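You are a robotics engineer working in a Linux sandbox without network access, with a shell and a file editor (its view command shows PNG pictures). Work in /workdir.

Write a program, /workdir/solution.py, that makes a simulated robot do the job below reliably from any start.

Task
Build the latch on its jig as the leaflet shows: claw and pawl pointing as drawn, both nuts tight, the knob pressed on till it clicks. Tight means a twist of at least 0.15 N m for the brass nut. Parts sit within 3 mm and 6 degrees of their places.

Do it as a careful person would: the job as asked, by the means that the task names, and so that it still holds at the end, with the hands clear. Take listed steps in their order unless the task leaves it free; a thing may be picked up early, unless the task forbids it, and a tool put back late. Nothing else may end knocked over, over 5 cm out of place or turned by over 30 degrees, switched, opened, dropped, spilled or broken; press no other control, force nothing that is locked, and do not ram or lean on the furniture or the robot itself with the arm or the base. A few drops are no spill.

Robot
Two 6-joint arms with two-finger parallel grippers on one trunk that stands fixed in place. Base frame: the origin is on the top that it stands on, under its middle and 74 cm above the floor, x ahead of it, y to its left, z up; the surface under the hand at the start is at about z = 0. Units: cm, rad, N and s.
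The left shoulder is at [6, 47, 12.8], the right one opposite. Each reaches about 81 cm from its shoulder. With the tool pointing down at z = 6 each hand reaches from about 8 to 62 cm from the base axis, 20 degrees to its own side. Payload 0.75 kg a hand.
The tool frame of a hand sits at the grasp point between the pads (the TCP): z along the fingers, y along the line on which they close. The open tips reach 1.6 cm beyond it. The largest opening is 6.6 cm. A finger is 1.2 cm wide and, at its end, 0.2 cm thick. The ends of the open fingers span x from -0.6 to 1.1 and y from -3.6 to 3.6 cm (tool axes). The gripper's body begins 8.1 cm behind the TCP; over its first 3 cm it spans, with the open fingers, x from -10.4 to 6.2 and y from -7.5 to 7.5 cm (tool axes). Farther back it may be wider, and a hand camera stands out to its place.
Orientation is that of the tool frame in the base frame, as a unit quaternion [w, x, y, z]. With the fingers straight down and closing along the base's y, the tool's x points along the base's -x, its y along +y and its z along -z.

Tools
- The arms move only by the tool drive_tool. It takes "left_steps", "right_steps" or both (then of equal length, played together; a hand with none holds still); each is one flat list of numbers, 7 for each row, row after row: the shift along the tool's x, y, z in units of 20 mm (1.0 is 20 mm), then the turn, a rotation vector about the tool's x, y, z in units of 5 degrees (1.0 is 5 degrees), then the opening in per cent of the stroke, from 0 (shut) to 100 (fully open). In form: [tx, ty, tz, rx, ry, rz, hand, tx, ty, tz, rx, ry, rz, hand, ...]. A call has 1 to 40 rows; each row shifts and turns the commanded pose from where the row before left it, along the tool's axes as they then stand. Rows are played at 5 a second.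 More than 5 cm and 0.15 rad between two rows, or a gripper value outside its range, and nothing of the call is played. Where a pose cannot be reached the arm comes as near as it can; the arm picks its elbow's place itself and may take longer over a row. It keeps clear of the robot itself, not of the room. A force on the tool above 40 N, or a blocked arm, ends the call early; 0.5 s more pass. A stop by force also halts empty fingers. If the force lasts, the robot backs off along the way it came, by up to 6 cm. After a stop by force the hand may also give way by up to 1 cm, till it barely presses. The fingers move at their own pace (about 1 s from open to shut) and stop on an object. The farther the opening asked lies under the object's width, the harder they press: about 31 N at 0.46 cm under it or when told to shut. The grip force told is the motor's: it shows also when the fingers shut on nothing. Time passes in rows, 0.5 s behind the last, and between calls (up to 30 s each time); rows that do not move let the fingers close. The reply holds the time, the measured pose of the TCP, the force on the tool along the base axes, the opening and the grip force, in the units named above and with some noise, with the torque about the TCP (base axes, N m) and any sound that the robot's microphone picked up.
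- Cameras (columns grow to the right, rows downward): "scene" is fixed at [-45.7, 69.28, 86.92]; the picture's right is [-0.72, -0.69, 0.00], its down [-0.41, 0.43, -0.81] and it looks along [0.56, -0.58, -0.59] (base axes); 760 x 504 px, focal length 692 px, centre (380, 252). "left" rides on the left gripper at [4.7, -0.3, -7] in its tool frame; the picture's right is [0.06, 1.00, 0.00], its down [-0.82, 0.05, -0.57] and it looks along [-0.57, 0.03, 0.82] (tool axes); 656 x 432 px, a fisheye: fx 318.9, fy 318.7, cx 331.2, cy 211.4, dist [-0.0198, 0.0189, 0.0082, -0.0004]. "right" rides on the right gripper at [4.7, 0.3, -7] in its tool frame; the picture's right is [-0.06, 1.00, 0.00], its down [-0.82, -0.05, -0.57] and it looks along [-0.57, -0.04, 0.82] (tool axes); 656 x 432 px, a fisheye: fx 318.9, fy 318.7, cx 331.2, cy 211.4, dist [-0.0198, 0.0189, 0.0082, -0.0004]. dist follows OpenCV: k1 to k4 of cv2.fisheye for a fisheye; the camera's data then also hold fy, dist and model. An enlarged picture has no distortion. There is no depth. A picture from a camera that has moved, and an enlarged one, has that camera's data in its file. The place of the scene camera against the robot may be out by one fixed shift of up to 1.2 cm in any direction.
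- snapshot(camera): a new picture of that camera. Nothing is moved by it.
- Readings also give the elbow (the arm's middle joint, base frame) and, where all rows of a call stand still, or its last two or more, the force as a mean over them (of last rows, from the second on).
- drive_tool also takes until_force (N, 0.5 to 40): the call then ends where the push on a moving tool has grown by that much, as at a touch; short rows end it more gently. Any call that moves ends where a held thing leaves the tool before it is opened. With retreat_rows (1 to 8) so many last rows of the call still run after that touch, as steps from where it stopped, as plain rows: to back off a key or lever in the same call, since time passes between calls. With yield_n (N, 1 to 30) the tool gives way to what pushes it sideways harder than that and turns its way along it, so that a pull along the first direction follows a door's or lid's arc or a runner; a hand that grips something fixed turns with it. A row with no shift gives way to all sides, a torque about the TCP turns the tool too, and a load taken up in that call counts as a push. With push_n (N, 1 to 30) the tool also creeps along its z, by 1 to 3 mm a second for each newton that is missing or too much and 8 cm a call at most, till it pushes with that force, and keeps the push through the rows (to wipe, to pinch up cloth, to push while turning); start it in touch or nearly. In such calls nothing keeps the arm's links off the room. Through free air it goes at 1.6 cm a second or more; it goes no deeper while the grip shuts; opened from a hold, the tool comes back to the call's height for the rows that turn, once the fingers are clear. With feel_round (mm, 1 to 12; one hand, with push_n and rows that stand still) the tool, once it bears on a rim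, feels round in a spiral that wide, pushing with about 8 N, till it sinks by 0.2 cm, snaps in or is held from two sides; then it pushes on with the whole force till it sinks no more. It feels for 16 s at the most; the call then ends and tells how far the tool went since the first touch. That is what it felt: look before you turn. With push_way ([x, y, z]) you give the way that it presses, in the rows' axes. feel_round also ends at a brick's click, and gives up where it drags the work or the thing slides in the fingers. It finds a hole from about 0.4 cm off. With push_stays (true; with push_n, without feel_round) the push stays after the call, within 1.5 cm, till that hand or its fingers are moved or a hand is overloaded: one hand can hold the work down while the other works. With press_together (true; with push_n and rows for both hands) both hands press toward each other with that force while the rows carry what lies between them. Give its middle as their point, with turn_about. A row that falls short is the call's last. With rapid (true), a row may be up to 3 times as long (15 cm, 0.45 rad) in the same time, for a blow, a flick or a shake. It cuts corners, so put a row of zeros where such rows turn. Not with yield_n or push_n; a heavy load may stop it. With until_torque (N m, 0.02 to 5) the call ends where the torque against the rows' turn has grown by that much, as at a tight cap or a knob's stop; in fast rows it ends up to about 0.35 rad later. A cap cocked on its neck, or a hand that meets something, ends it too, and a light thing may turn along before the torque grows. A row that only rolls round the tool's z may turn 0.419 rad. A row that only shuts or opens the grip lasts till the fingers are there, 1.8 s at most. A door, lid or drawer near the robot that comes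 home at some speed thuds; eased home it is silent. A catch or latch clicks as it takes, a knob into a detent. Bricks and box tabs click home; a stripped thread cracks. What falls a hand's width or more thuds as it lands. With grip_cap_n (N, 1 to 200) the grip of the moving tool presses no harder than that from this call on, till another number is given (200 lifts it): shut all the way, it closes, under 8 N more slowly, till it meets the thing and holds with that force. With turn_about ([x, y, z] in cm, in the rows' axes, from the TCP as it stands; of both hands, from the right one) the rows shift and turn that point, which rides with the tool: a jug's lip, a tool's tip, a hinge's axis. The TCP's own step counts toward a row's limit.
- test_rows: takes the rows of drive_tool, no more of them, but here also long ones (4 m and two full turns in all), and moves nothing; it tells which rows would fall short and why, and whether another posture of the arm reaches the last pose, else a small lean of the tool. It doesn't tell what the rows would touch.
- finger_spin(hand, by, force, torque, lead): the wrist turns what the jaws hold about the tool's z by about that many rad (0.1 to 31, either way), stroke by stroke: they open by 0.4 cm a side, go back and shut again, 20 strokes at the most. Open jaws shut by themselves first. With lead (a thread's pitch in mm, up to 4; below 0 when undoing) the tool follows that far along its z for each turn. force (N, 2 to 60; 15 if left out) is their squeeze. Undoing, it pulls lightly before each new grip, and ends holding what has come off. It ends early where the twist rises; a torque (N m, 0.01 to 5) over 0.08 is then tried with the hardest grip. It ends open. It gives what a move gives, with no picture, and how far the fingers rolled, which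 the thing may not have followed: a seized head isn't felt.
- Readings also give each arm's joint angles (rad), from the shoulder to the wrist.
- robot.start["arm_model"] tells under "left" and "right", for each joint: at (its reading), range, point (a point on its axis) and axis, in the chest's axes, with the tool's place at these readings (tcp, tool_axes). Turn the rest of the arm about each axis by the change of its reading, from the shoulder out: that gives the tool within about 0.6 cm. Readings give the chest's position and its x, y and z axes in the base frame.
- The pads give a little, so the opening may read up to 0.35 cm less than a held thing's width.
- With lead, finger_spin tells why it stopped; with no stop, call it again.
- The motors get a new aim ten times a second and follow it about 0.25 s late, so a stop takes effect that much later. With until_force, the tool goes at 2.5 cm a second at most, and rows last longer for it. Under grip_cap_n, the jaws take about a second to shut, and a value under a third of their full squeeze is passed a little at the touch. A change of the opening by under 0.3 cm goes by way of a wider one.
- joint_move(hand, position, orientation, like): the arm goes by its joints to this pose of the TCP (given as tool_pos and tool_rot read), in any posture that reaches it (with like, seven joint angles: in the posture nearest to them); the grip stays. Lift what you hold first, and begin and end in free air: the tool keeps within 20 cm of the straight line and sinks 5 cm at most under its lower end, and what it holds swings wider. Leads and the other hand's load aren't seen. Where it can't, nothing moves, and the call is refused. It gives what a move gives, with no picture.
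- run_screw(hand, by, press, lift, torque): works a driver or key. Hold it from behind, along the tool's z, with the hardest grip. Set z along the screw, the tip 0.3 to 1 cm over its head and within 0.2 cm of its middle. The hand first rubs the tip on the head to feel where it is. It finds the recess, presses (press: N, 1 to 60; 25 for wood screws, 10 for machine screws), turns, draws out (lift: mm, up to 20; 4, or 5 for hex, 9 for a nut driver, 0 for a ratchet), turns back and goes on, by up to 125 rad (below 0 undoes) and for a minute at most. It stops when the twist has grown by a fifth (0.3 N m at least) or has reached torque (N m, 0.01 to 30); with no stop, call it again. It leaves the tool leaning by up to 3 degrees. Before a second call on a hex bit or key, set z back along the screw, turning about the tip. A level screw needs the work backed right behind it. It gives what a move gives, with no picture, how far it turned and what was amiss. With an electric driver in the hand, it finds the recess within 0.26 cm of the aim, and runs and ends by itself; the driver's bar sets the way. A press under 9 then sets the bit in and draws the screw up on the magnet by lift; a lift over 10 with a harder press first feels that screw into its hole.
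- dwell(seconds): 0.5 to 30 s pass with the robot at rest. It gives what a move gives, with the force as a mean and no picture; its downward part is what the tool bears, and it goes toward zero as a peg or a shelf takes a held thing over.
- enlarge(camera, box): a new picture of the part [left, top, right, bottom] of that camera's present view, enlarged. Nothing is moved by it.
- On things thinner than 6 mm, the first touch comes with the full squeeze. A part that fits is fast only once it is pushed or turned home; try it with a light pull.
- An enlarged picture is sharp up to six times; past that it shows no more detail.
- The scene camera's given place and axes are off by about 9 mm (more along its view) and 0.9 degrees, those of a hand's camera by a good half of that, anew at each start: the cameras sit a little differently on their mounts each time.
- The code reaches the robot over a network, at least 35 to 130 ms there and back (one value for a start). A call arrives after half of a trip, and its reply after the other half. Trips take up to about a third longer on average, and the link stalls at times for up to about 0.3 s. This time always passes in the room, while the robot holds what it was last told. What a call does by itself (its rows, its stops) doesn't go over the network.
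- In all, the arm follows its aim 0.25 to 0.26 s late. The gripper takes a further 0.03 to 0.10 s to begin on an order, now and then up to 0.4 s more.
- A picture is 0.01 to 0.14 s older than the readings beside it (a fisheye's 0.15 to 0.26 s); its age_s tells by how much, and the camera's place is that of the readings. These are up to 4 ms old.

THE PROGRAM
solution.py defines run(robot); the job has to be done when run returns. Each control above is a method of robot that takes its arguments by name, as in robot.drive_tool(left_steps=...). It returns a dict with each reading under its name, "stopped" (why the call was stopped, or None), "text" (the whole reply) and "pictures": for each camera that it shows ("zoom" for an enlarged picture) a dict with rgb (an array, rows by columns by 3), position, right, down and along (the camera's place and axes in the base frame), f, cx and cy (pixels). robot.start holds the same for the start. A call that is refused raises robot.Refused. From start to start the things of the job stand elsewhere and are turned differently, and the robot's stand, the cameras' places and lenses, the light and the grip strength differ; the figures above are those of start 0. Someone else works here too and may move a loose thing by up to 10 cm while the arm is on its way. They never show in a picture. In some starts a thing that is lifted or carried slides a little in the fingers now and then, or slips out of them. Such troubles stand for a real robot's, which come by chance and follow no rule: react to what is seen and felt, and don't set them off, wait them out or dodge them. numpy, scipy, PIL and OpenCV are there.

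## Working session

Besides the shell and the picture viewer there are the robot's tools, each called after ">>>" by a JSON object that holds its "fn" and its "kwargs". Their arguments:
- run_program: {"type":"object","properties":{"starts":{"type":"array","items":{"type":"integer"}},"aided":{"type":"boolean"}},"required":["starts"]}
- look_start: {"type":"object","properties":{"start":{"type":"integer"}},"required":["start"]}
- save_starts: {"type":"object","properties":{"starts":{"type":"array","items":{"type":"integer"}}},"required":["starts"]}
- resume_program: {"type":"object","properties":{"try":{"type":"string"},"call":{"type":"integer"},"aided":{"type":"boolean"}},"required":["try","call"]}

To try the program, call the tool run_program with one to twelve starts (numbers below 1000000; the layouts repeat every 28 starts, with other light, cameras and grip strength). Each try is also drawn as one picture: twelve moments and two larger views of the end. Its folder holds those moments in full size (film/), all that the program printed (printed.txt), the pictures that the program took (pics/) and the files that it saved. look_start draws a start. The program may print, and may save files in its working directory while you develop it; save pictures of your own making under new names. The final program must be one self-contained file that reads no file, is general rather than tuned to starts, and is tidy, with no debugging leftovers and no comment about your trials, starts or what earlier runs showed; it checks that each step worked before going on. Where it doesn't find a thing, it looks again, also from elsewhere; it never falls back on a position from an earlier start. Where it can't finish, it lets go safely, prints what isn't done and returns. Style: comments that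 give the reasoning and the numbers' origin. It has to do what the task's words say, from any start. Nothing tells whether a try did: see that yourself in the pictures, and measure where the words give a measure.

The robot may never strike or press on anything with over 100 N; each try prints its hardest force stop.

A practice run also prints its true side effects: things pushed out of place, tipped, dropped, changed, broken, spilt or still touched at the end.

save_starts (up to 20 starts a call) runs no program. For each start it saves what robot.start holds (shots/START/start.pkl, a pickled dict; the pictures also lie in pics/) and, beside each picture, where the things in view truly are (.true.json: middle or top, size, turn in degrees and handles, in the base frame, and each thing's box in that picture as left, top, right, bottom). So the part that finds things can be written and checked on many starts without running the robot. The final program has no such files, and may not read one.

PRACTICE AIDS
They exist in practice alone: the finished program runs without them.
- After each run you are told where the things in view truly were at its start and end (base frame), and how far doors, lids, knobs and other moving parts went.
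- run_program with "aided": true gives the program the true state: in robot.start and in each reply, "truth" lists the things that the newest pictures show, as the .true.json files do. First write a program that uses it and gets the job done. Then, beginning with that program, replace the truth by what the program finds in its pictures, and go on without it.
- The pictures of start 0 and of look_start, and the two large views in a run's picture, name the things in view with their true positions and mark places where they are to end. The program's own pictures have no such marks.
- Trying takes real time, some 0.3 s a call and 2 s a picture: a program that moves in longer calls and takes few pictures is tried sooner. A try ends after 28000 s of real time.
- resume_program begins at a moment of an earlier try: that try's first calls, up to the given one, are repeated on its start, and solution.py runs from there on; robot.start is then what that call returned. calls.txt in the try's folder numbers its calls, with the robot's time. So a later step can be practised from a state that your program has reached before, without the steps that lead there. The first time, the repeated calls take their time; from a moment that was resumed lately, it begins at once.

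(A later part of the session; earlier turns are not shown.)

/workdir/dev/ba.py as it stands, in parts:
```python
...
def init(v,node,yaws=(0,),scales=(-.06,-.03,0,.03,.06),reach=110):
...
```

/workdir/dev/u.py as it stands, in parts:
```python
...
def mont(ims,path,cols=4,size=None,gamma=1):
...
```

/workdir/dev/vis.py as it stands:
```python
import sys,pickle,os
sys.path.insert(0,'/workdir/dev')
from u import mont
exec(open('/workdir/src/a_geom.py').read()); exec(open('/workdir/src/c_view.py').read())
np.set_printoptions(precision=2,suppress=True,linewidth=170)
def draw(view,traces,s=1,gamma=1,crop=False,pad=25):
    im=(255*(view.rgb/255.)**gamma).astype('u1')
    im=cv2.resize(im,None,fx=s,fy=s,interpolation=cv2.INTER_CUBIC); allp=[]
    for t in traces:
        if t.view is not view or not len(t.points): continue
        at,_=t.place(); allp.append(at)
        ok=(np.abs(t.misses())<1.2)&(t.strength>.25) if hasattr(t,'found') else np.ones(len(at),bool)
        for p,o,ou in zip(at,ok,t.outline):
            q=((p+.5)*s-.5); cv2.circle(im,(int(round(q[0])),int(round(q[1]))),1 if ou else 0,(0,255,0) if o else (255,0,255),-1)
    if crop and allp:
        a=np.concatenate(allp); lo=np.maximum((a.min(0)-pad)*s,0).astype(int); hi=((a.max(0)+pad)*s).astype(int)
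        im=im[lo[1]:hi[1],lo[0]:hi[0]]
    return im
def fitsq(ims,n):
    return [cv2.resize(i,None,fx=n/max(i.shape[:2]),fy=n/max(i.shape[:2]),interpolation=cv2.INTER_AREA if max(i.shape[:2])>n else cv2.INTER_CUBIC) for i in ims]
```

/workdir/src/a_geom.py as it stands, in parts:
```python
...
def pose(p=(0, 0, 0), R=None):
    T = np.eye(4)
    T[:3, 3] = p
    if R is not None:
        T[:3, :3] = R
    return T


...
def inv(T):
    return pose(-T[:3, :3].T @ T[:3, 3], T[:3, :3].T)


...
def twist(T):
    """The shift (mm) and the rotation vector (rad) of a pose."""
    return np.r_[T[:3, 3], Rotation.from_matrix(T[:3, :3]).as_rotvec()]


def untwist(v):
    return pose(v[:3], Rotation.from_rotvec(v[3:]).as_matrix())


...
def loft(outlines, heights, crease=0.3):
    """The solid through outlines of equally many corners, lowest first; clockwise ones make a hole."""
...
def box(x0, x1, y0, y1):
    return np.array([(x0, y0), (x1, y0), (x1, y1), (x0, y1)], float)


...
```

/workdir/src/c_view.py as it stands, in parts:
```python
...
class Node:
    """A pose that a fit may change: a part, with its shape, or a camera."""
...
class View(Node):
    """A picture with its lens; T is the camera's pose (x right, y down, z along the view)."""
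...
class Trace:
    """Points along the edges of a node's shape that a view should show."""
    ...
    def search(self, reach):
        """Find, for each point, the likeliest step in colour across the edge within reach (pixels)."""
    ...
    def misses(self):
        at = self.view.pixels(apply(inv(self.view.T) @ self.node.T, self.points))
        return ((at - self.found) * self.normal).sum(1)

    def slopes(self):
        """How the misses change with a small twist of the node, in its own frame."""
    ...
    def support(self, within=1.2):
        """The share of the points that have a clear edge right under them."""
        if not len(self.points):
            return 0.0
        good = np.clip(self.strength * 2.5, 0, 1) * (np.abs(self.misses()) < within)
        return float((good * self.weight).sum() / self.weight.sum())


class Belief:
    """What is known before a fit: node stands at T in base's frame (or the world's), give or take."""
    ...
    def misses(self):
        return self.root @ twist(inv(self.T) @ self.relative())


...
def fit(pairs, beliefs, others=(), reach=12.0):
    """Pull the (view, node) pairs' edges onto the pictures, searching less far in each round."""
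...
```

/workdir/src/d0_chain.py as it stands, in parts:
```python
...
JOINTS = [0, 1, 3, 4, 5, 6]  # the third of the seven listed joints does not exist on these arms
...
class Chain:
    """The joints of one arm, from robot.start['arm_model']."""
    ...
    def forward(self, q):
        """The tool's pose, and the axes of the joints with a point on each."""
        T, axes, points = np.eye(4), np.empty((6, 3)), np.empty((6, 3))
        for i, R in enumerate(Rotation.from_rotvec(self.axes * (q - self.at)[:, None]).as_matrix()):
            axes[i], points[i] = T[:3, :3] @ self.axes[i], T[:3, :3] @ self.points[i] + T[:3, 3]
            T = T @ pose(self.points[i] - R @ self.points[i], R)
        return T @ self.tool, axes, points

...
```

View /workdir/view/a.png

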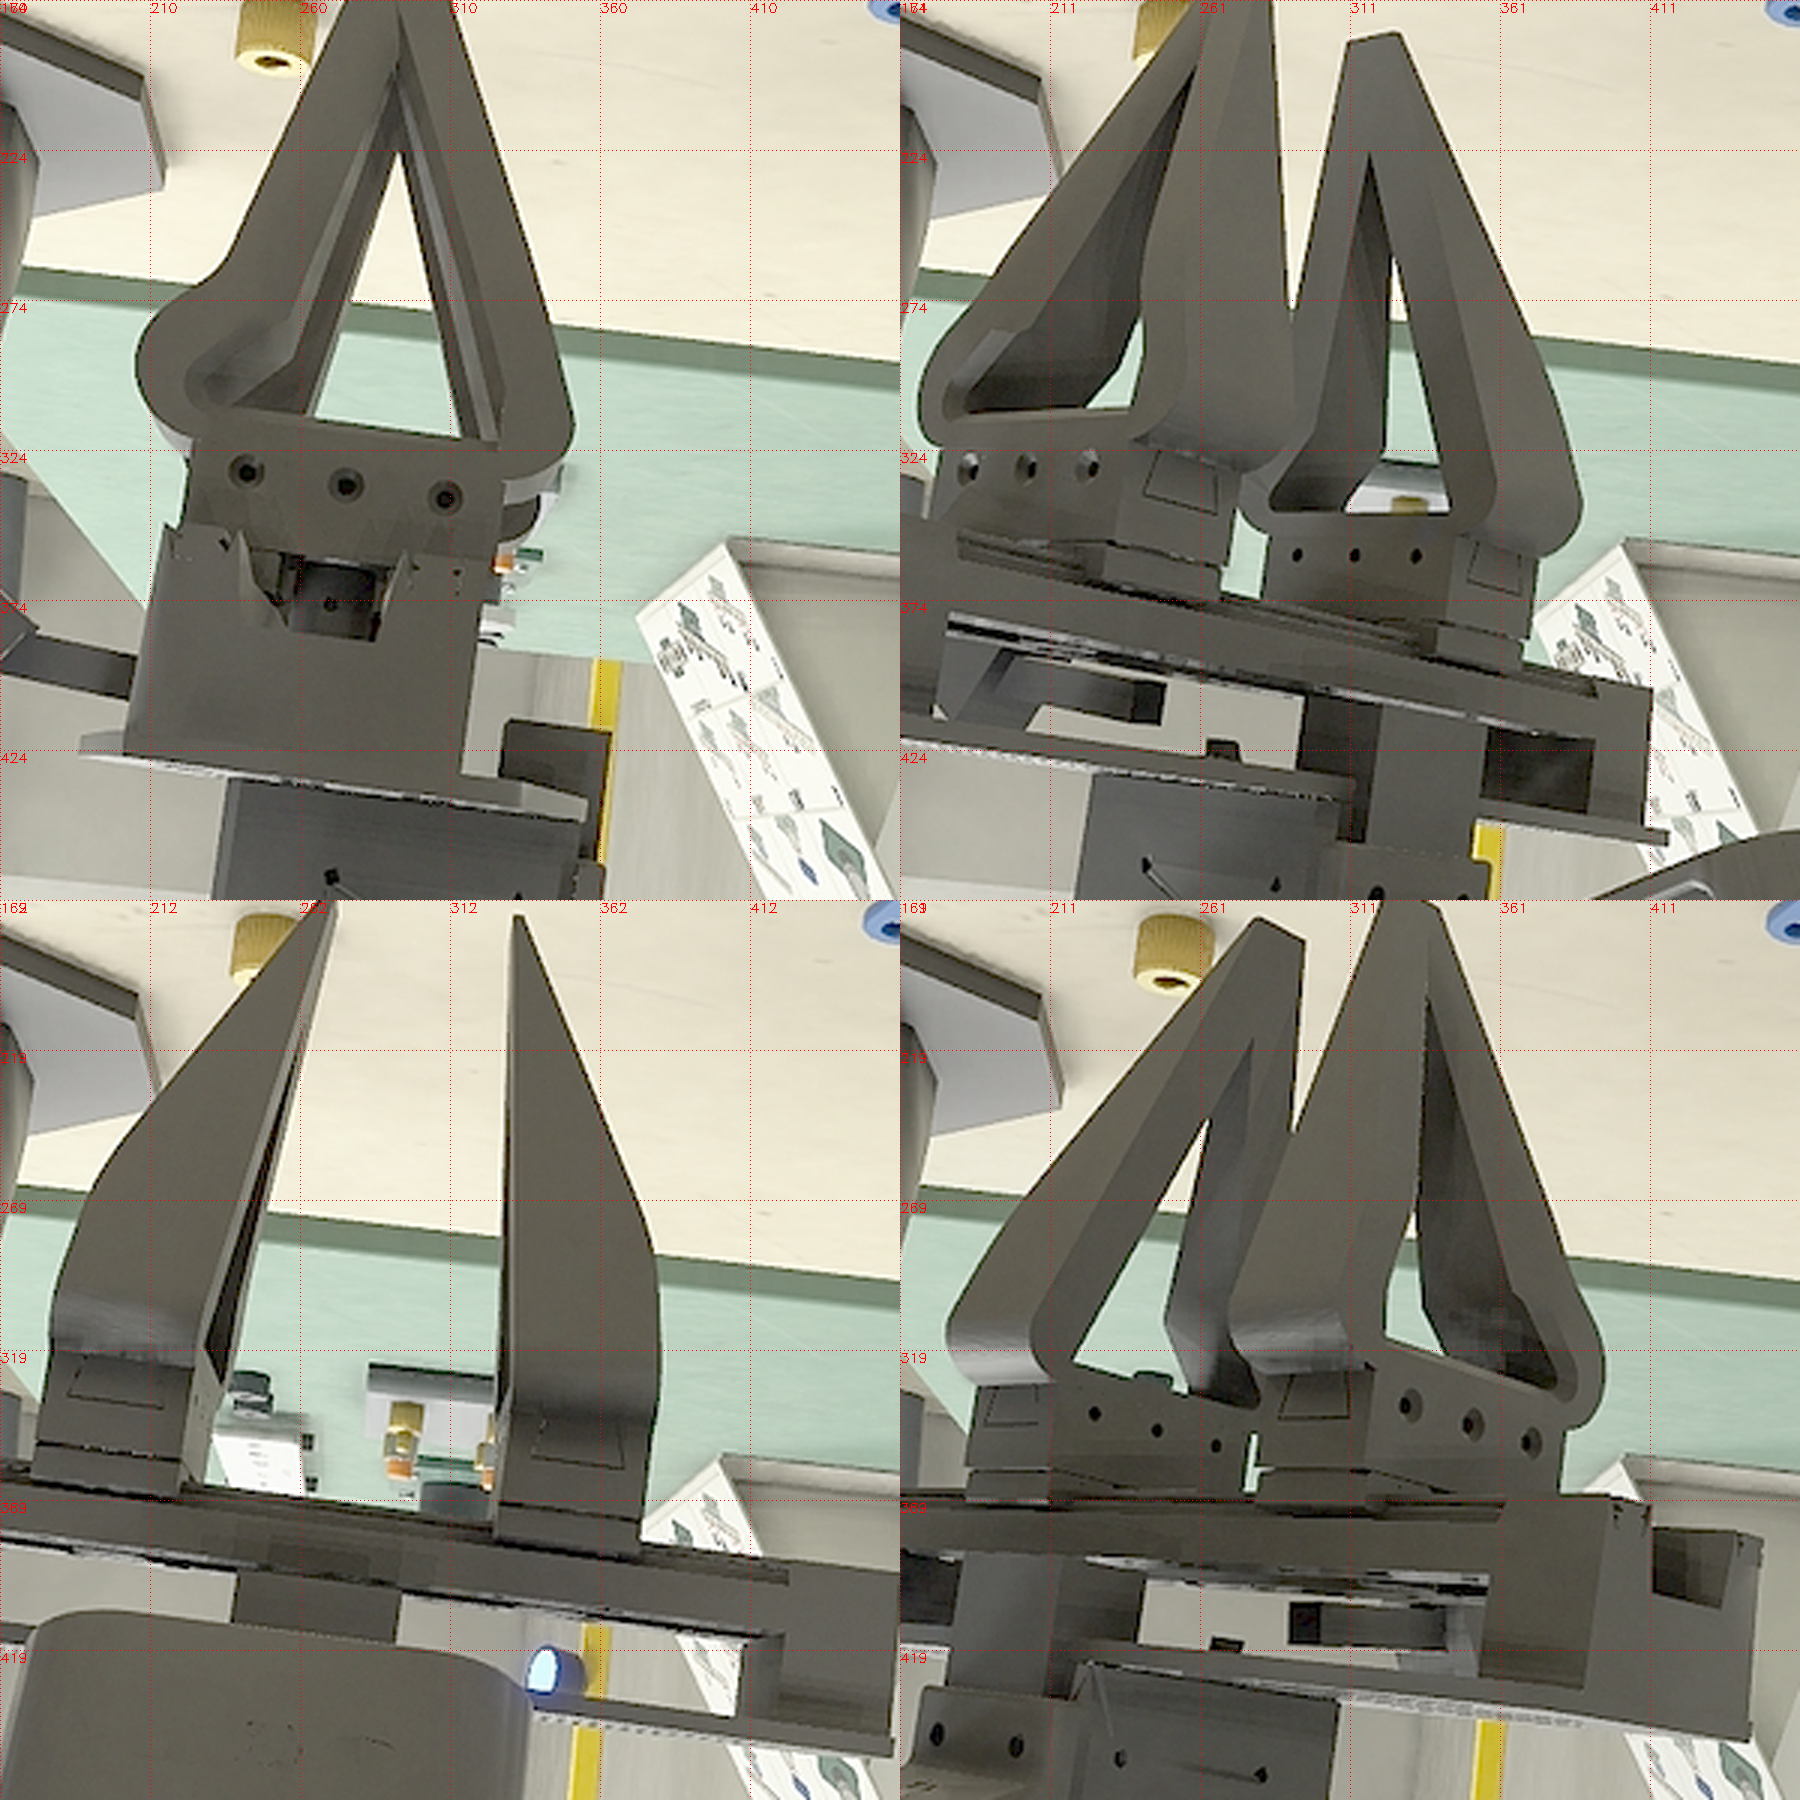

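```bash
cd /workdir; cat > dev/f3.py <<'E'
from ba import *
from scipy.optimize import least_squares
exec(open('src/b_shapes.py').read()); exec(open('src/d0_chain.py').read())
def rd(r,h):
    w,x,y,z=r[h+'_tool_rot']; return pose(np.array(r[h+'_tool_pos'])*10,Rotation.from_quat([x,y,z,w]).as_matrix())
out=pickle.load(open('dev/cal_fit.pkl','rb'))
items=[]
for e in L2[33:37]:
    r=e[4]; items.append([View(e[3]),rd(r,'right'),r['right_opening']*10,(15,4),None])
for s in (0,3,4,9,11):
    st,J,log,fine=pickle.load(open(f'runs/008_start{s}/cal.pkl','rb'))
    for h in('left','right'):
        D=[d for d in out[s] if d[0]==h and d[4]>.72]
        if len(D)<7: continue
        K=Chain(st,h); Q=[np.array(d[3][h+'_joint angles'])[JOINTS] for d in D]
        F=[K.forward(q)[0] for q in Q]; J0=D[0][2]@D[0][1]
        W=[np.linalg.cholesky(np.linalg.inv(d[5]+np.diag([.1,.1,.1,.001,.001,.001])**2)).T for d in D]
        sig=np.r_[[50]*3,[.2]*3,[.01,.01,.01,.04,.04,.04],[6]*3,[.007]*3]
        def res(x): return np.r_[np.concatenate([w@twist(inv(J0@untwist(x[:6]))@K.forward(q+x[6:12])[0]@inv(f)@d[2]@untwist(x[12:18])@d[1]) for q,f,d,w in zip(Q,F,D,W)]),x/sig]
        x=least_squares(res,np.zeros(18),x_scale=sig).x
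        for tag,hh,z,r in log:
            if tag=='fing' and hh==h:
                v=View(z); v.T=inv(rd(r,h))@v.told@untwist(x[12:]); items.append([v,np.eye(4),r[h+'_opening']*10,(1.5,.5),(s,h)])
def build(x,o):
    # tip x0,x1,y0,y1 ; mid x0,x1,y0,y1 ; tip z
    f=loft([box(x[4],x[5],o/2+x[6],o/2+x[7]),box(x[0],x[1],o/2+x[2],o/2+x[3])],[-26,x[8]],crease=.5)
    f.weight[f.edges[:,:,2].max(1)<-25]=0
    g=loft([box(x[4],x[5],-o/2-x[7],-o/2-x[6]),box(x[0],x[1],-o/2-x[3],-o/2-x[2])],[-26,x[8]],crease=.5)
    g.weight[g.edges[:,:,2].max(1)<-25]=0
    return f+g
def rear(o):
    s=None
    for k in(1,-1):
        f=loft([box(x0,x1,*sorted([k*(o/2+y0),k*(o/2+y1)])) for x0,x1,y0,y1 in[(-22,22,7,27),(-28,29,6,27),(-26,31,5.5,27),(-23,27,5,25),(-20,20,4.5,22),(-17,17,4,19)]],[-62,-56,-48,-41,-35,-26.5])
        s=f if s is None else s+f
    return s
x0=np.array([-3.5,3.5,0,.8,-17,17,3.6,18.5,16.]); x=x0.copy(); s=np.array([2,2,1,1,3,3,2,3,2.])
nodes=[]
for v,T,o,sg,key in items:
    n=Node(T,build(x,o)); nodes.append(n)
    if key is None: init(v,n,reach=60); fit([(v,n)],[Belief(n,10,3)],reach=12)
for it,r in enumerate([24,17,12,12,9,9,6,6,4,4,3,3,2.5,2.5]):
    N=9+6*len(items); H=np.zeros((N,N)); g=np.zeros(N); traces=[]; sc=max(.4*r,.8)
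    for j,((v,T,o,sg,key),n) in enumerate(zip(items,nodes)):
        n.shape=build(x,o); dE=np.array([(build(x+1e-3*e,o).edges-n.shape.edges)/1e-3 for e in np.eye(9)])
        t=Trace(v,n,[Node(n.T,rear(o))],spacing=4,most=2000); t.search(r if key else min(r,9)); traces.append(t)
        m=t.misses(); S=t.slopes(); d=dE[:,t.index,0]*(1-t.part[:,None])+dE[:,t.index,1]*t.part[:,None]
        J=np.zeros((len(m),N)); J[:,:9]=(d*S[None,:,:3]).sum(2).T; k=slice(9+6*j,15+6*j); J[:,k]=S
        w=t.weight*t.strength/(1+(m/sc)**2)**2/(2*sc)**2; H+=J.T@(J*w[:,None]); g+=J.T@(m*w)
        b=Belief(n,*sg,T=T); H[k,k]+=b.root.T@b.root; g[k]+=b.root.T@b.misses()
    H[np.arange(9),np.arange(9)]+=1/s**2; g[:9]+=(x-x0)/s**2
    C=np.linalg.inv(H); d=-C@g; x+=d[:9]
    for j,n in enumerate(nodes): n.T=n.T@untwist(d[9+6*j:15+6*j])
print(x,np.sqrt(np.diag(C))[:9])
for (v,T,o,sg,key),n,t in zip(items,nodes,traces): d=twist(inv(T)@n.T); print(key,o,'%.2f'%t.support(),d[:3],np.degrees(d[3:]))
ims=[]
for i in (0,1,2,3,4,5,6,10,11,12,13,15):
    v=items[i][0]; n=nodes[i]; t2=Trace(v,Node(n.T,rear(items[i][2])),[n]); ims.append(draw(v,[traces[i],t2],2,.5,True))
mont(fitsq(ims,470),'view/a.png',4)
E
python3 dev/f3.py
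```

```text
[ -1.46   4.49  -0.08   1.22 -16.6   17.89   4.18  19.71  14.89] [0.36 0.35 0.07 0.22 0.46 0.33 0.11 0.37 0.49]
None 26.099999999999998 0.86 [ 9.59  6.37 10.68] [-1.34 -0.11 -0.04]
None 26.099999999999998 0.65 [9.86 2.01 9.65] [-4.34 -0.91  3.04]
None 26.099999999999998 0.97 [-4.14  8.5  11.2 ] [ 4.4  -1.61  0.8 ]
None 26.099999999999998 0.85 [-8.39  3.17 11.83] [3.5  2.58 0.97]
(0, 'right') 65.9 0.63 [ 0.08  0.1  -0.47] [-0.04  0.06 -0.19]
(0, 'right') 40.0 0.63 [ 0.25 -0.23 -0.19] [ 0.01  0.01 -0.07]
(0, 'right') 17.2 0.63 [-0.53 -0.22  0.48] [ 0.05  0.11 -0.08]
(3, 'right') 65.9 0.64 [ 0.64 -0.35 -0.27] [-0.28  0.03 -0.21]
(3, 'right') 40.099999999999994 0.64 [0.03 0.16 0.97] [-0.17  0.04  0.09]
(3, 'right') 16.8 0.66 [ 0.19  0.   -1.09] [-0.17  0.08  0.15]
(4, 'left') 66.0 0.68 [ 0.54  0.37 -0.34] [ 0.06 -0.03  0.05]
(4, 'left') 40.0 0.59 [ 0.34  0.52 -0.15] [ 0.05  0.02 -0.02]
(4, 'left') 17.2 0.55 [-0.34  0.14 -0.05] [0.03 0.11 0.02]
(4, 'right') 66.0 0.62 [ 0.28 -0.13 -0.52] [ 0.12 -0.05 -0.33]
(4, 'right') 40.099999999999994 0.59 [ 0.17 -0.16  0.1 ] [ 0.2  -0.04 -0.16]
(4, 'right') 17.0 0.66 [-0.13 -0.28 -0.02] [ 0.19  0.03 -0.25]
(9, 'left') 66.2 0.68 [ 0.43 -0.08 -0.25] [ 0.03 -0.03 -0.08]
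(9, 'left') 40.199999999999996 0.63 [ 0.51 -0.25 -0.18] [ 0.16  0.02 -0.04]
(9, 'left') 17.0 0.65 [ 0.29 -0.21 -0.63] [ 0.01  0.06 -0.18]
(9, 'right') 66.10000000000001 0.62 [-0.24  0.56 -0.16] [-0.22  0.03 -0.05]
(9, 'right') 40.099999999999994 0.64 [-0.12  0.16  0.43] [-0.2   0.    0.09]
(9, 'right') 17.3 0.64 [-1.12  0.06  1.35] [-0.15  0.09  0.04]
(11, 'left') 66.0 0.67 [0.67 0.23 0.28] [ 0.03 -0.14 -0.21]
(11, 'left') 40.0 0.60 [0.31 0.12 0.02] [ 0.1 -0.1 -0.2]
(11, 'left') 16.0 0.57 [ 0.39  0.24 -1.13] [ 0.14 -0.04  0.05]
(11, 'right') 66.0 0.65 [ 0.1   0.   -0.36] [-0.03 -0.11 -0.19]
(11, 'right') 40.0 0.56 [0.12 0.07 0.31] [-0.04 -0.02 -0.06]
(11, 'right') 17.2 0.63 [-0.92  0.06  1.02] [-0.04 -0.04 -0.04]
```

View /workdir/view/a.png

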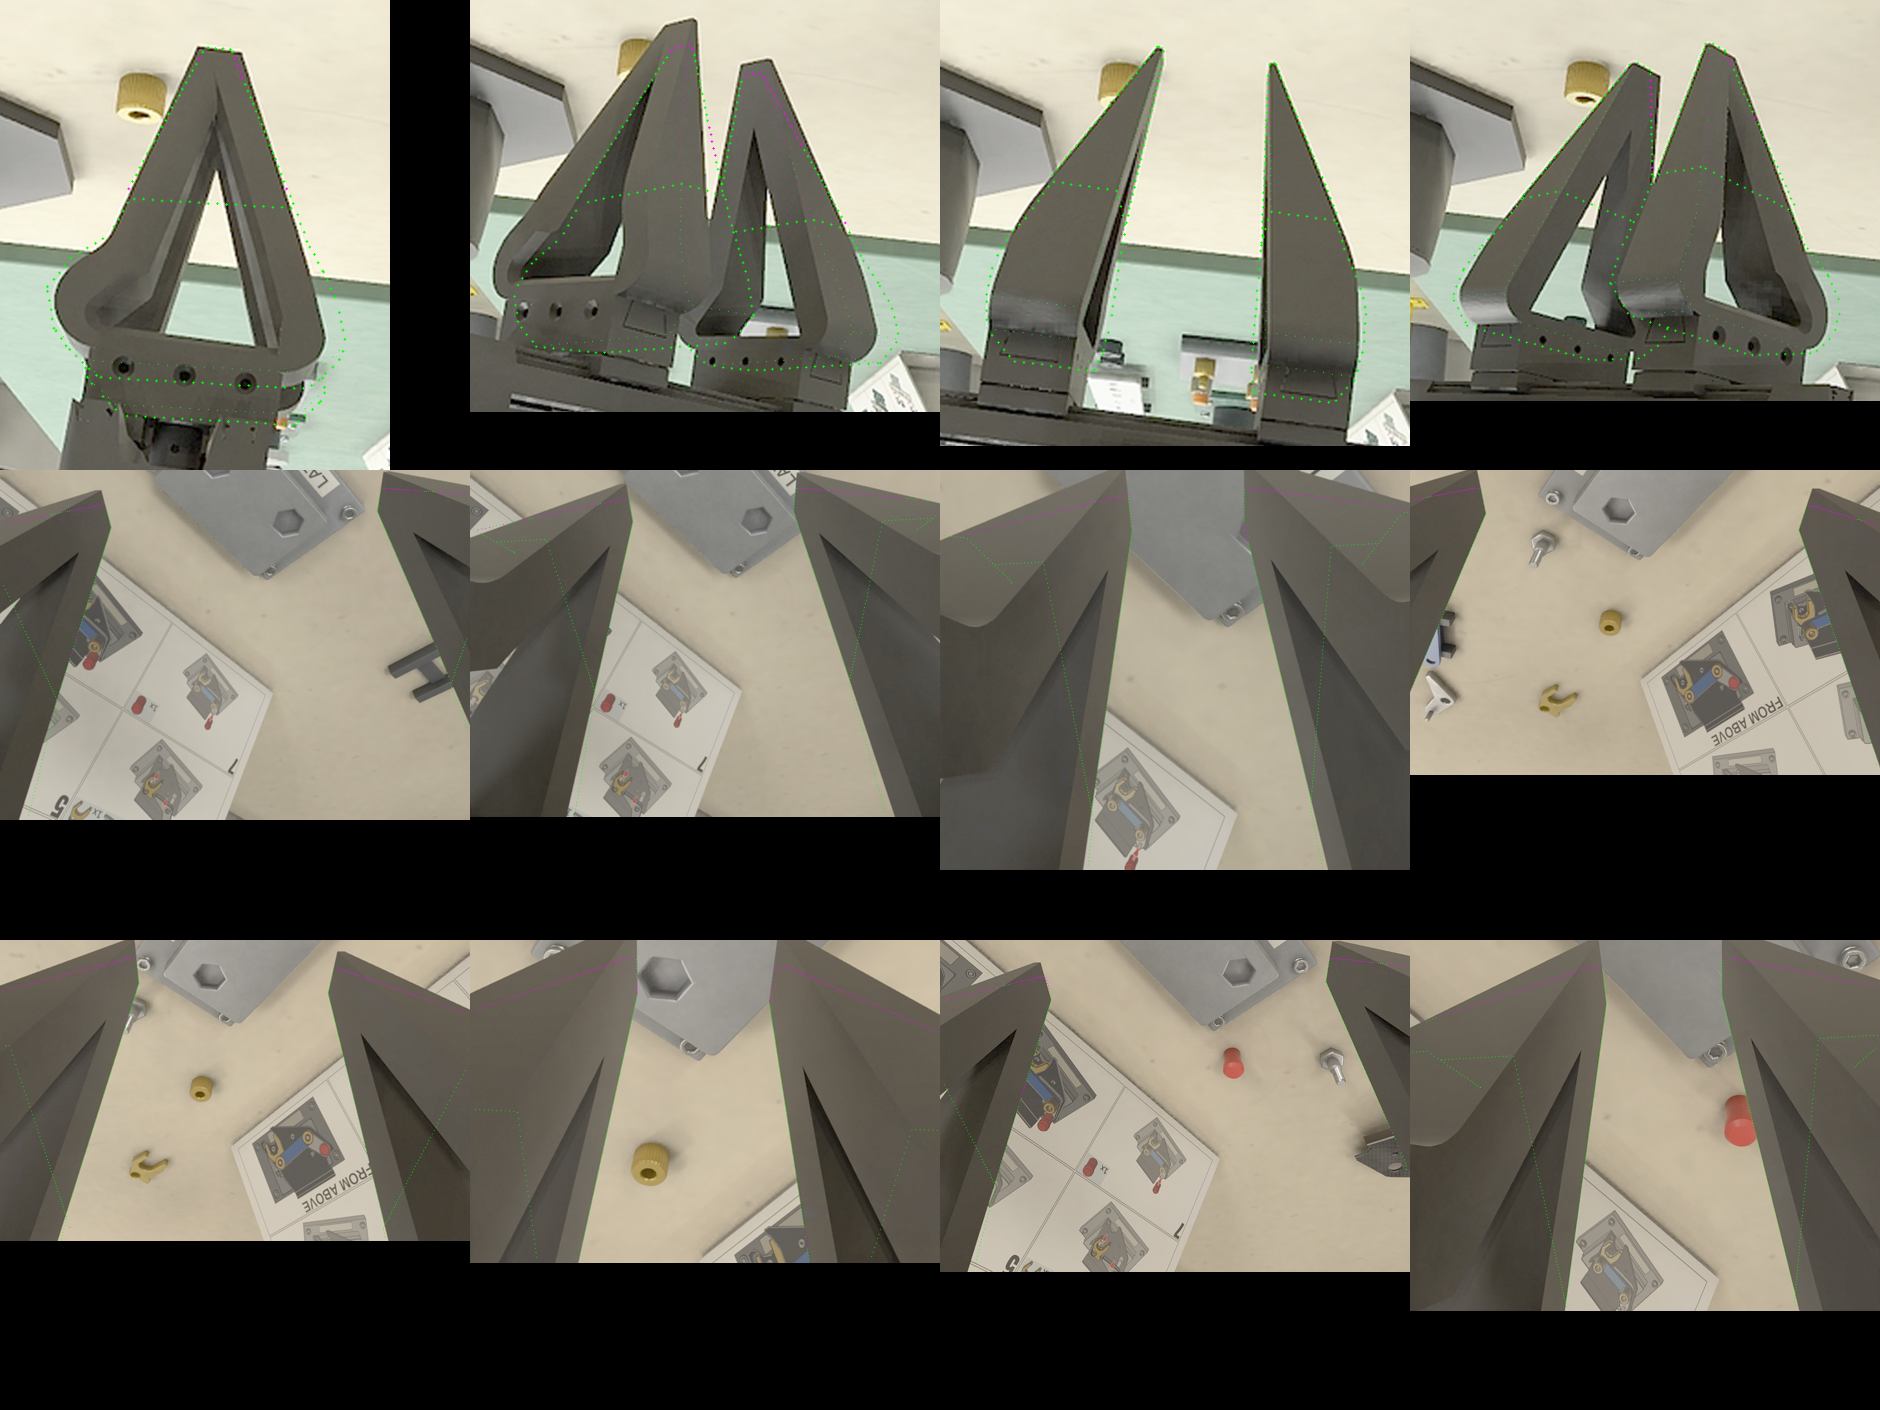

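```bash
cd /workdir; sed -i 's/x0=np.array(\[-3.5,3.5,0,.8,-17,17,3.6,18.5,16.\])/x0=np.array([-1.5,6.8,0,1.,-16.5,21,4.1,19.5,15.5])/; s/for x0,x1,y0,y1 in\[(-22,22,7,27).*\],\[-62/for x0,x1,y0,y1 in[(-18,24,7.5,28),(-25,32,7,28),(-24.5,36,6.5,28),(-22,33,5.7,26),(-20,25,5,23),(-17,21,4.2,20)]],[-62/' dev/f3.py; python3 dev/f3.py | cut -c1-110
```

```text
[ -1.19   8.81  -0.15   1.56 -15.85  16.96   3.95  19.01  14.47] [0.34 0.32 0.05 0.09 0.4  0.31 0.08 0.24 0.43
None 26.099999999999998 1.00 [ 7.64  5.12 11.05] [-0.2  -3.22 -0.86]
None 26.099999999999998 0.92 [ 1.98  9.55 11.58] [ 2.74 -2.86 -0.17]
None 26.099999999999998 0.96 [-9.65  8.45  8.62] [ 4.35 -3.04  0.85]
None 26.099999999999998 0.94 [-9.69  2.36 11.21] [3.88 1.77 0.46]
(0, 'right') 65.9 0.95 [-0.16 -0.04 -0.42] [-0.23  0.17 -0.54]
(0, 'right') 40.0 0.97 [ 0.09 -0.32 -0.56] [-0.19  0.05 -0.51]
(0, 'right') 17.2 0.90 [-0.32 -0.28  0.65] [-0.16  0.01 -0.6 ]
(3, 'right') 65.9 0.96 [ 0.28 -0.2  -0.72] [-0.26  0.19 -0.01]
(3, 'right') 40.099999999999994 0.96 [-0.18  0.23 -0.2 ] [-0.15  0.04 -0.01]
(3, 'right') 16.8 0.87 [ 0.44  0.1  -2.08] [-0.26 -0.11 -0.22]
(4, 'left') 66.0 0.96 [ 0.33  0.41 -0.1 ] [0.13 0.09 0.17]
(4, 'left') 40.0 0.91 [0.24 0.55 0.05] [ 0.13 -0.08  0.2 ]
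(4, 'left') 17.2 0.85 [-0.26  0.15  1.29] [ 0.06 -0.23  0.26]
(4, 'right') 66.0 0.93 [ 0.04 -0.35 -0.52] [-0.14  0.07 -0.88]
(4, 'right') 40.099999999999994 0.96 [ 0.03 -0.34 -0.36] [-0.1  -0.1  -0.94]
(4, 'right') 17.0 0.94 [ 0.16 -0.35 -0.75] [-0.06 -0.13 -0.89]
(9, 'left') 66.2 1.00 [ 0.24 -0.07  0.03] [ 0.07  0.18 -0.01]
(9, 'left') 40.199999999999996 0.96 [ 0.37 -0.3  -0.15] [ 0.13  0.08 -0.08]
(9, 'left') 17.0 0.90 [ 0.46 -0.2  -0.59] [ 0.18 -0.12  0.32]
(9, 'right') 66.10000000000001 0.96 [-0.47  0.52 -0.19] [-0.3   0.11 -0.22]
(9, 'right') 40.099999999999994 0.96 [-0.23  0.13 -0.12] [-0.3  -0.03 -0.27]
(9, 'right') 17.3 0.90 [-0.86  0.03  1.64] [-0.32 -0.02 -0.49]
(11, 'left') 66.0 0.98 [0.47 0.23 0.57] [ 0.06  0.02 -0.16]
(11, 'left') 40.0 0.91 [0.24 0.11 0.46] [ 0.11 -0.1  -0.12]
(11, 'left') 16.0 0.81 [0.39 0.16 0.64] [-0.13 -0.27 -0.51]
(11, 'right') 66.0 0.95 [-0.11 -0.09 -0.16] [-0.17 -0.07 -0.42]
(11, 'right') 40.0 0.95 [-0.05 -0.01 -0.44] [-0.2  -0.1  -0.45]
(11, 'right') 17.2 0.86 [-0.61  0.04  0.72] [-0.12 -0.14 -0.23]
```

View /workdir/view/a.png

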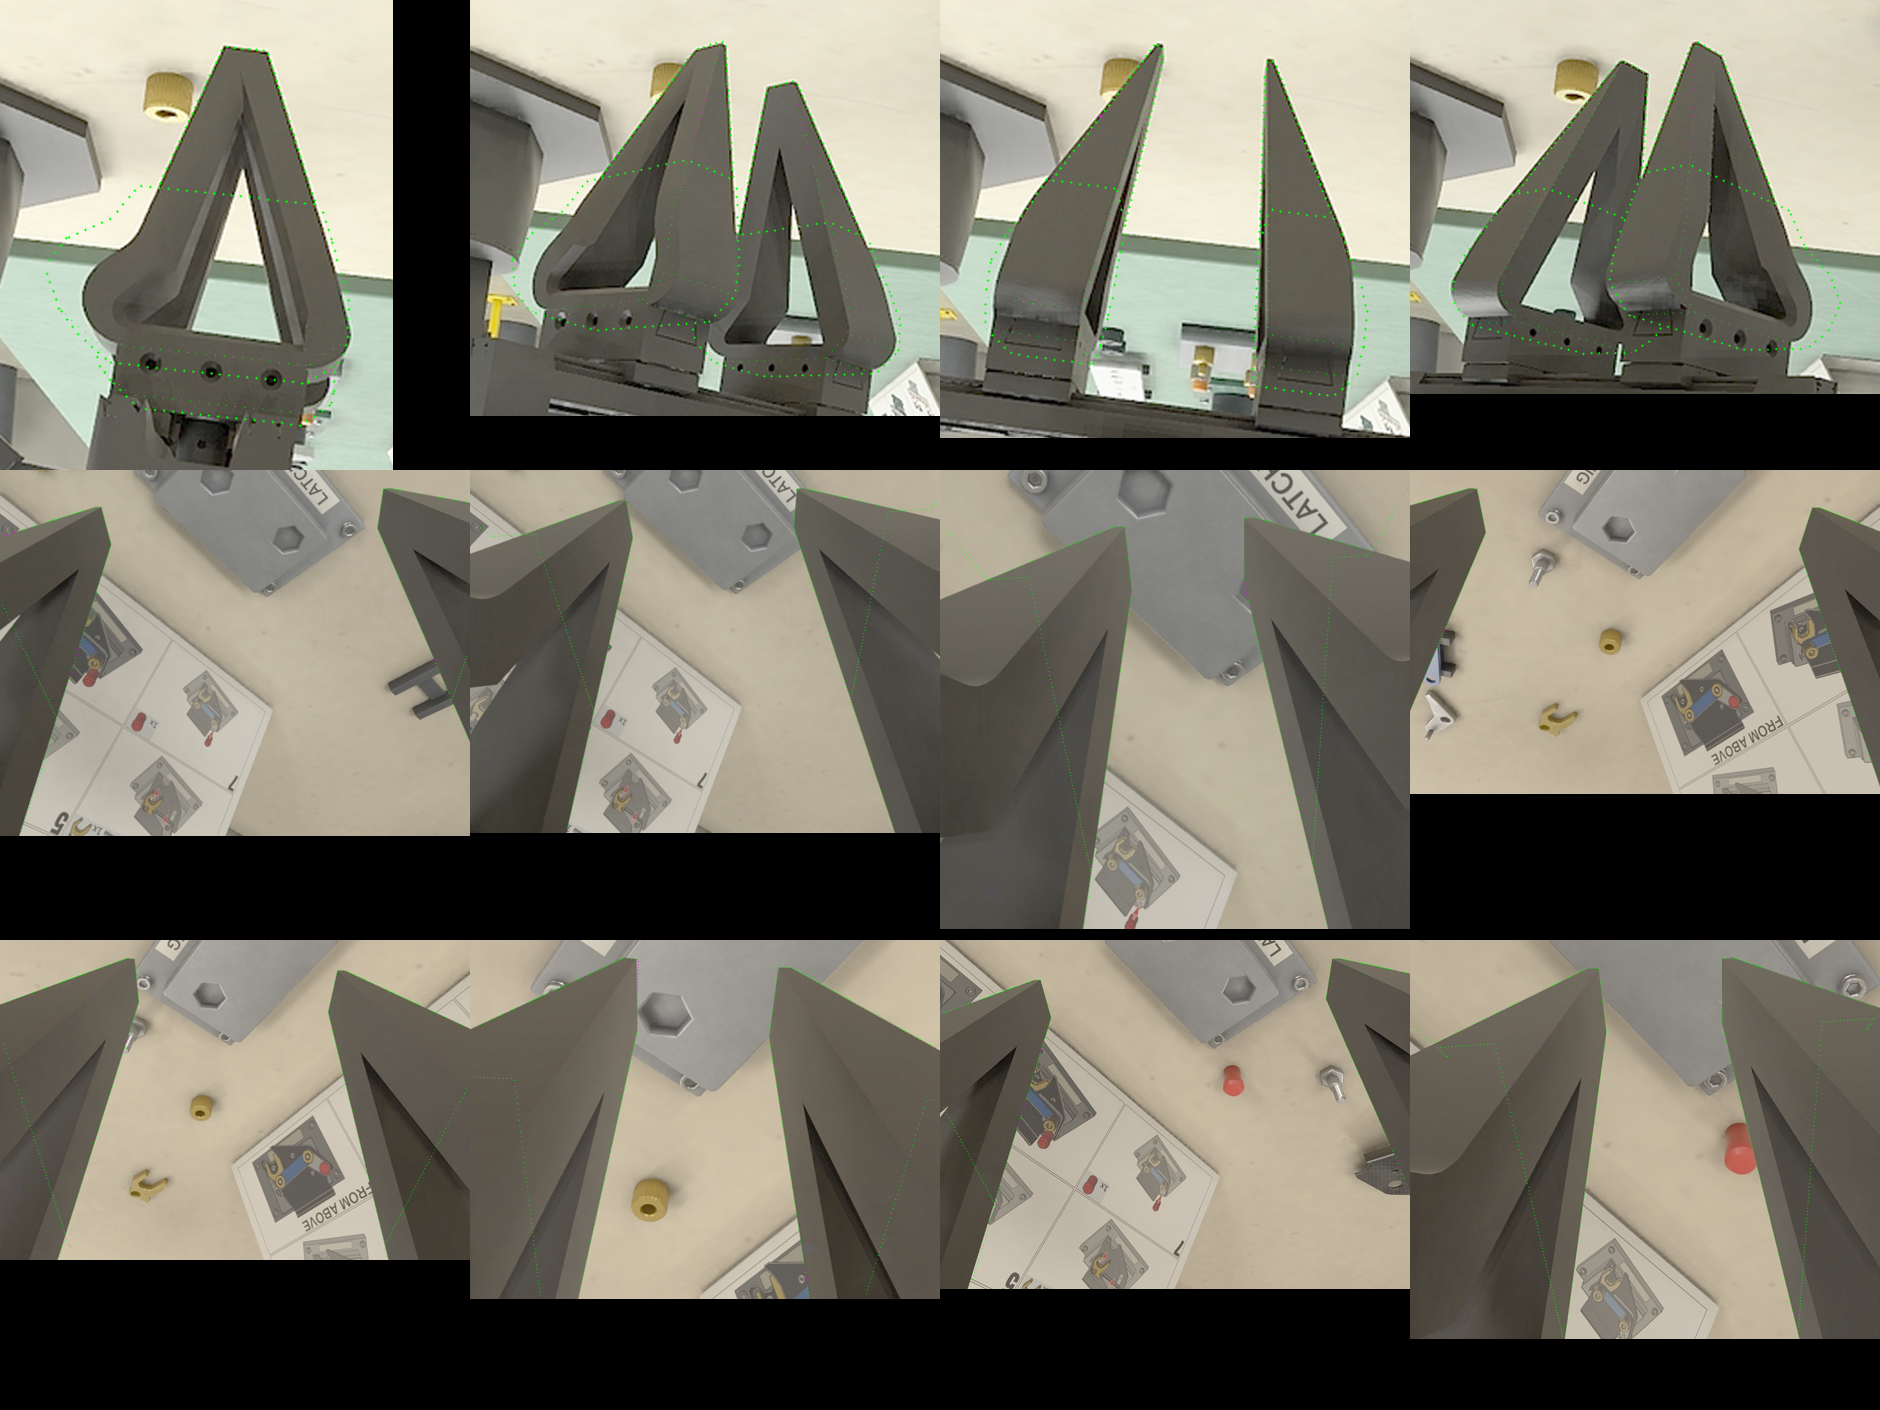

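```bash
cd /workdir; cat > dev/an4.py <<'E'
from vis import *
from scipy.optimize import least_squares
exec(open('src/b_shapes.py').read()); exec(open('src/d0_chain.py').read())
out=pickle.load(open('dev/cal_fit.pkl','rb'))
for s in (0,3,4,9,11):
    st=pickle.load(open(f'runs/008_start{s}/cal.pkl','rb'))[0]
    for h in('left','right'):
        D=[d for d in out[s] if d[0]==h and d[4]>.72]
        if len(D)<7: continue
        K=Chain(st,h); Q=[np.array(d[3][h+'_joint angles'])[JOINTS] for d in D]
        F=[K.forward(q)[0] for q in Q]; J0=D[0][2]@D[0][1]
        W=[np.linalg.cholesky(np.linalg.inv(d[5]+np.diag([.1,.1,.1,.001,.001,.001])**2)).T for d in D]
        sig=np.r_[[50]*3,[.2]*3,[.01,.01,.01,.04,.04,.04],[6]*3,[.007]*3,.05]
        def sc(Z,k): Z=Z.copy(); Z[:3,3]*=1+k; return Z
        def res(x): return np.r_[np.concatenate([w@twist(inv(J0@untwist(x[:6]))@K.forward(q+x[6:12])[0]@inv(f)@d[2]@untwist(x[12:18])@sc(d[1],x[18])) for q,f,d,w in zip(Q,F,D,W)]),x/sig]
        r=least_squares(res,np.zeros(19),x_scale=sig); C=np.linalg.inv(r.jac.T@r.jac)
        print(s,h,'scale %% %.2f +- %.2f'%(r.x[18]*100,np.sqrt(C[18,18])*100),r.x[12:15],'chi2 %.0f of %d'%(2*r.cost,6*len(D)))
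E
python3 dev/an4.py; cat dev/ba3.py | head -30
```

```text
0 right scale % -0.30 +- 0.33 [-2.51  6.21 -5.64] chi2 40 of 72
3 right scale % -0.25 +- 0.38 [ 6.2   6.8  -6.17] chi2 43 of 72
4 left scale % -0.23 +- 0.35 [ 0.44 -6.2   9.26] chi2 130 of 48
4 right scale % -0.45 +- 0.33 [-2.63  1.93 -2.27] chi2 31 of 60
9 left scale % -0.10 +- 0.34 [-3.58  2.92  6.29] chi2 34 of 42
9 right scale % -0.52 +- 0.40 [ 3.1   4.45 -7.91] chi2 38 of 60
11 left scale % -0.36 +- 0.32 [-2.77 -3.37 11.51] chi2 17 of 42
11 right scale % -0.48 +- 0.39 [-3.59 -1.05 -3.2 ] chi2 28 of 72
from ba import *
def cv(p):
    q=(np.array(p,float)-(381.5,1232.5))*[1,-1]/4.9*1.03
    return q@turn('z',3)[:2,:2].T
o=cv([(162,975),(173,1012),(166,1045),(140,1068),(107,1076),(79,1074),(78,1101),(155,1289),(178,1312),(463,1481),(492,1485),(498,1471),(476,1433),(482,1393),(518,1372),(557,1384),(589,1437),(620,1453),(652,1445),(653,1405),(537,994)])
hs=cv([(248,1134),(292,1207),(611,1409)]); bs=cv([(334,1319),(547,1340)])
def bracket(o,t,b,piv,r1,r2,hs,hr,fx,fy,fa,fl,ft,tp,ta,tl,tab):
    holes=[circle(-piv[0],-piv[1],r1),circle(piv[0],piv[1],r2)]+[circle(*h,r,16) for h,r in zip(hs,hr)]
    s=plate(o,0,t,b,holes)
    s+=plate(box(fx[0],fx[1],1,fl),0,ft,b).at(shift(0,fy,0)@turn('x',fa))
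    s+=plate(tab,0,ft,b).at(shift(*tp,0)@turn('z',ta)@turn('x',tl)).trusted(.5)
    return s
tab=[(0,1),(13,1),(13,11),(5.5,11),(5.5,16),(8,16),(8,20),(0,20)]
P=dict(o=o,t=3,b=.5,piv=(33.81,3.55),r1=6.7,r2=5.9,hs=hs,hr=(3,3,4),fx=(-48.5,30),fy=53.5,fa=70,fl=21,ft=2.7,tp=(42,8),ta=108,tl=100,tab=tab)
o,i1,_=ba('bracket',bracket,P,dict(o=.7,piv=.001,b=.1,fy=3,fa=8,fl=2,tp=4,ta=3,tl=10,tab=1.5,ft=.4),shift(305,339,-6)@turn('z',-171)@shift(-1,-3,0),[View(p) for p in pics('bracket')],20,gamma=.6,show=False)
mont(fitsq([i1[k] for k in (0,1,2,6,7,8)],640),'view/a.png',3)
def rr(x0,x1,y0,y1,r): return np.concatenate([circle(x,y,r,12,a)[:4] for x,y,a in ((x1-r,y0+r,-90),(x1-r,y1-r,0),(x0+r,y1-r,90),(x0+r,y0+r,180))])
def jig(base,bh,bb,top,tr,H,h1,tb,mid,piv,R,lab,sc,sr,sh):
    s=plate(box(*base),0,bh,bb)+plate(box(*mid),bh,h1,0)
    s+=plate(rr(*top,tr),h1,H,tb,[circle(-piv[0],-piv[1],R,6),circle(piv[0],piv[1],R,6)],crease=.5)
    s+=plate(box(*lab),bh,bh+.01,0,crease=1)
    for x in sc[:2]:
        for y in sc[2:]: s+=turned([(sr,bh),(sr,sh-.8),(sr-.8,sh)],x,y,16).trusted(.5)
    return s
P=dict(base=(-72.5,72.5,-48,49),bh=8,bb=.8,top=(-54.5,54.5,-25,46),tr=4,H=25,h1=17,tb=.6,mid=(-54.5,54.5,-25,46),piv=(33.81,3.55),R=11.5,lab=(-40,38,-45,-29.5),sc=(-65,65,-40,40),sr=6,sh=13)
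o,i2,_=ba('jig',jig,P,dict(piv=.001,base=3,bh=2,H=3,h1=3,lab=3,sc=2,sh=2,top=2,mid=2,bb=.3,tb=.3),shift(378,-15,-8)@turn('z',-91),[View(p) for p in pics('jig')],30,show=False)
mont(fitsq([i2[k] for k in (0,1,2,5,6,7)],640),'view/b.png',3)
```

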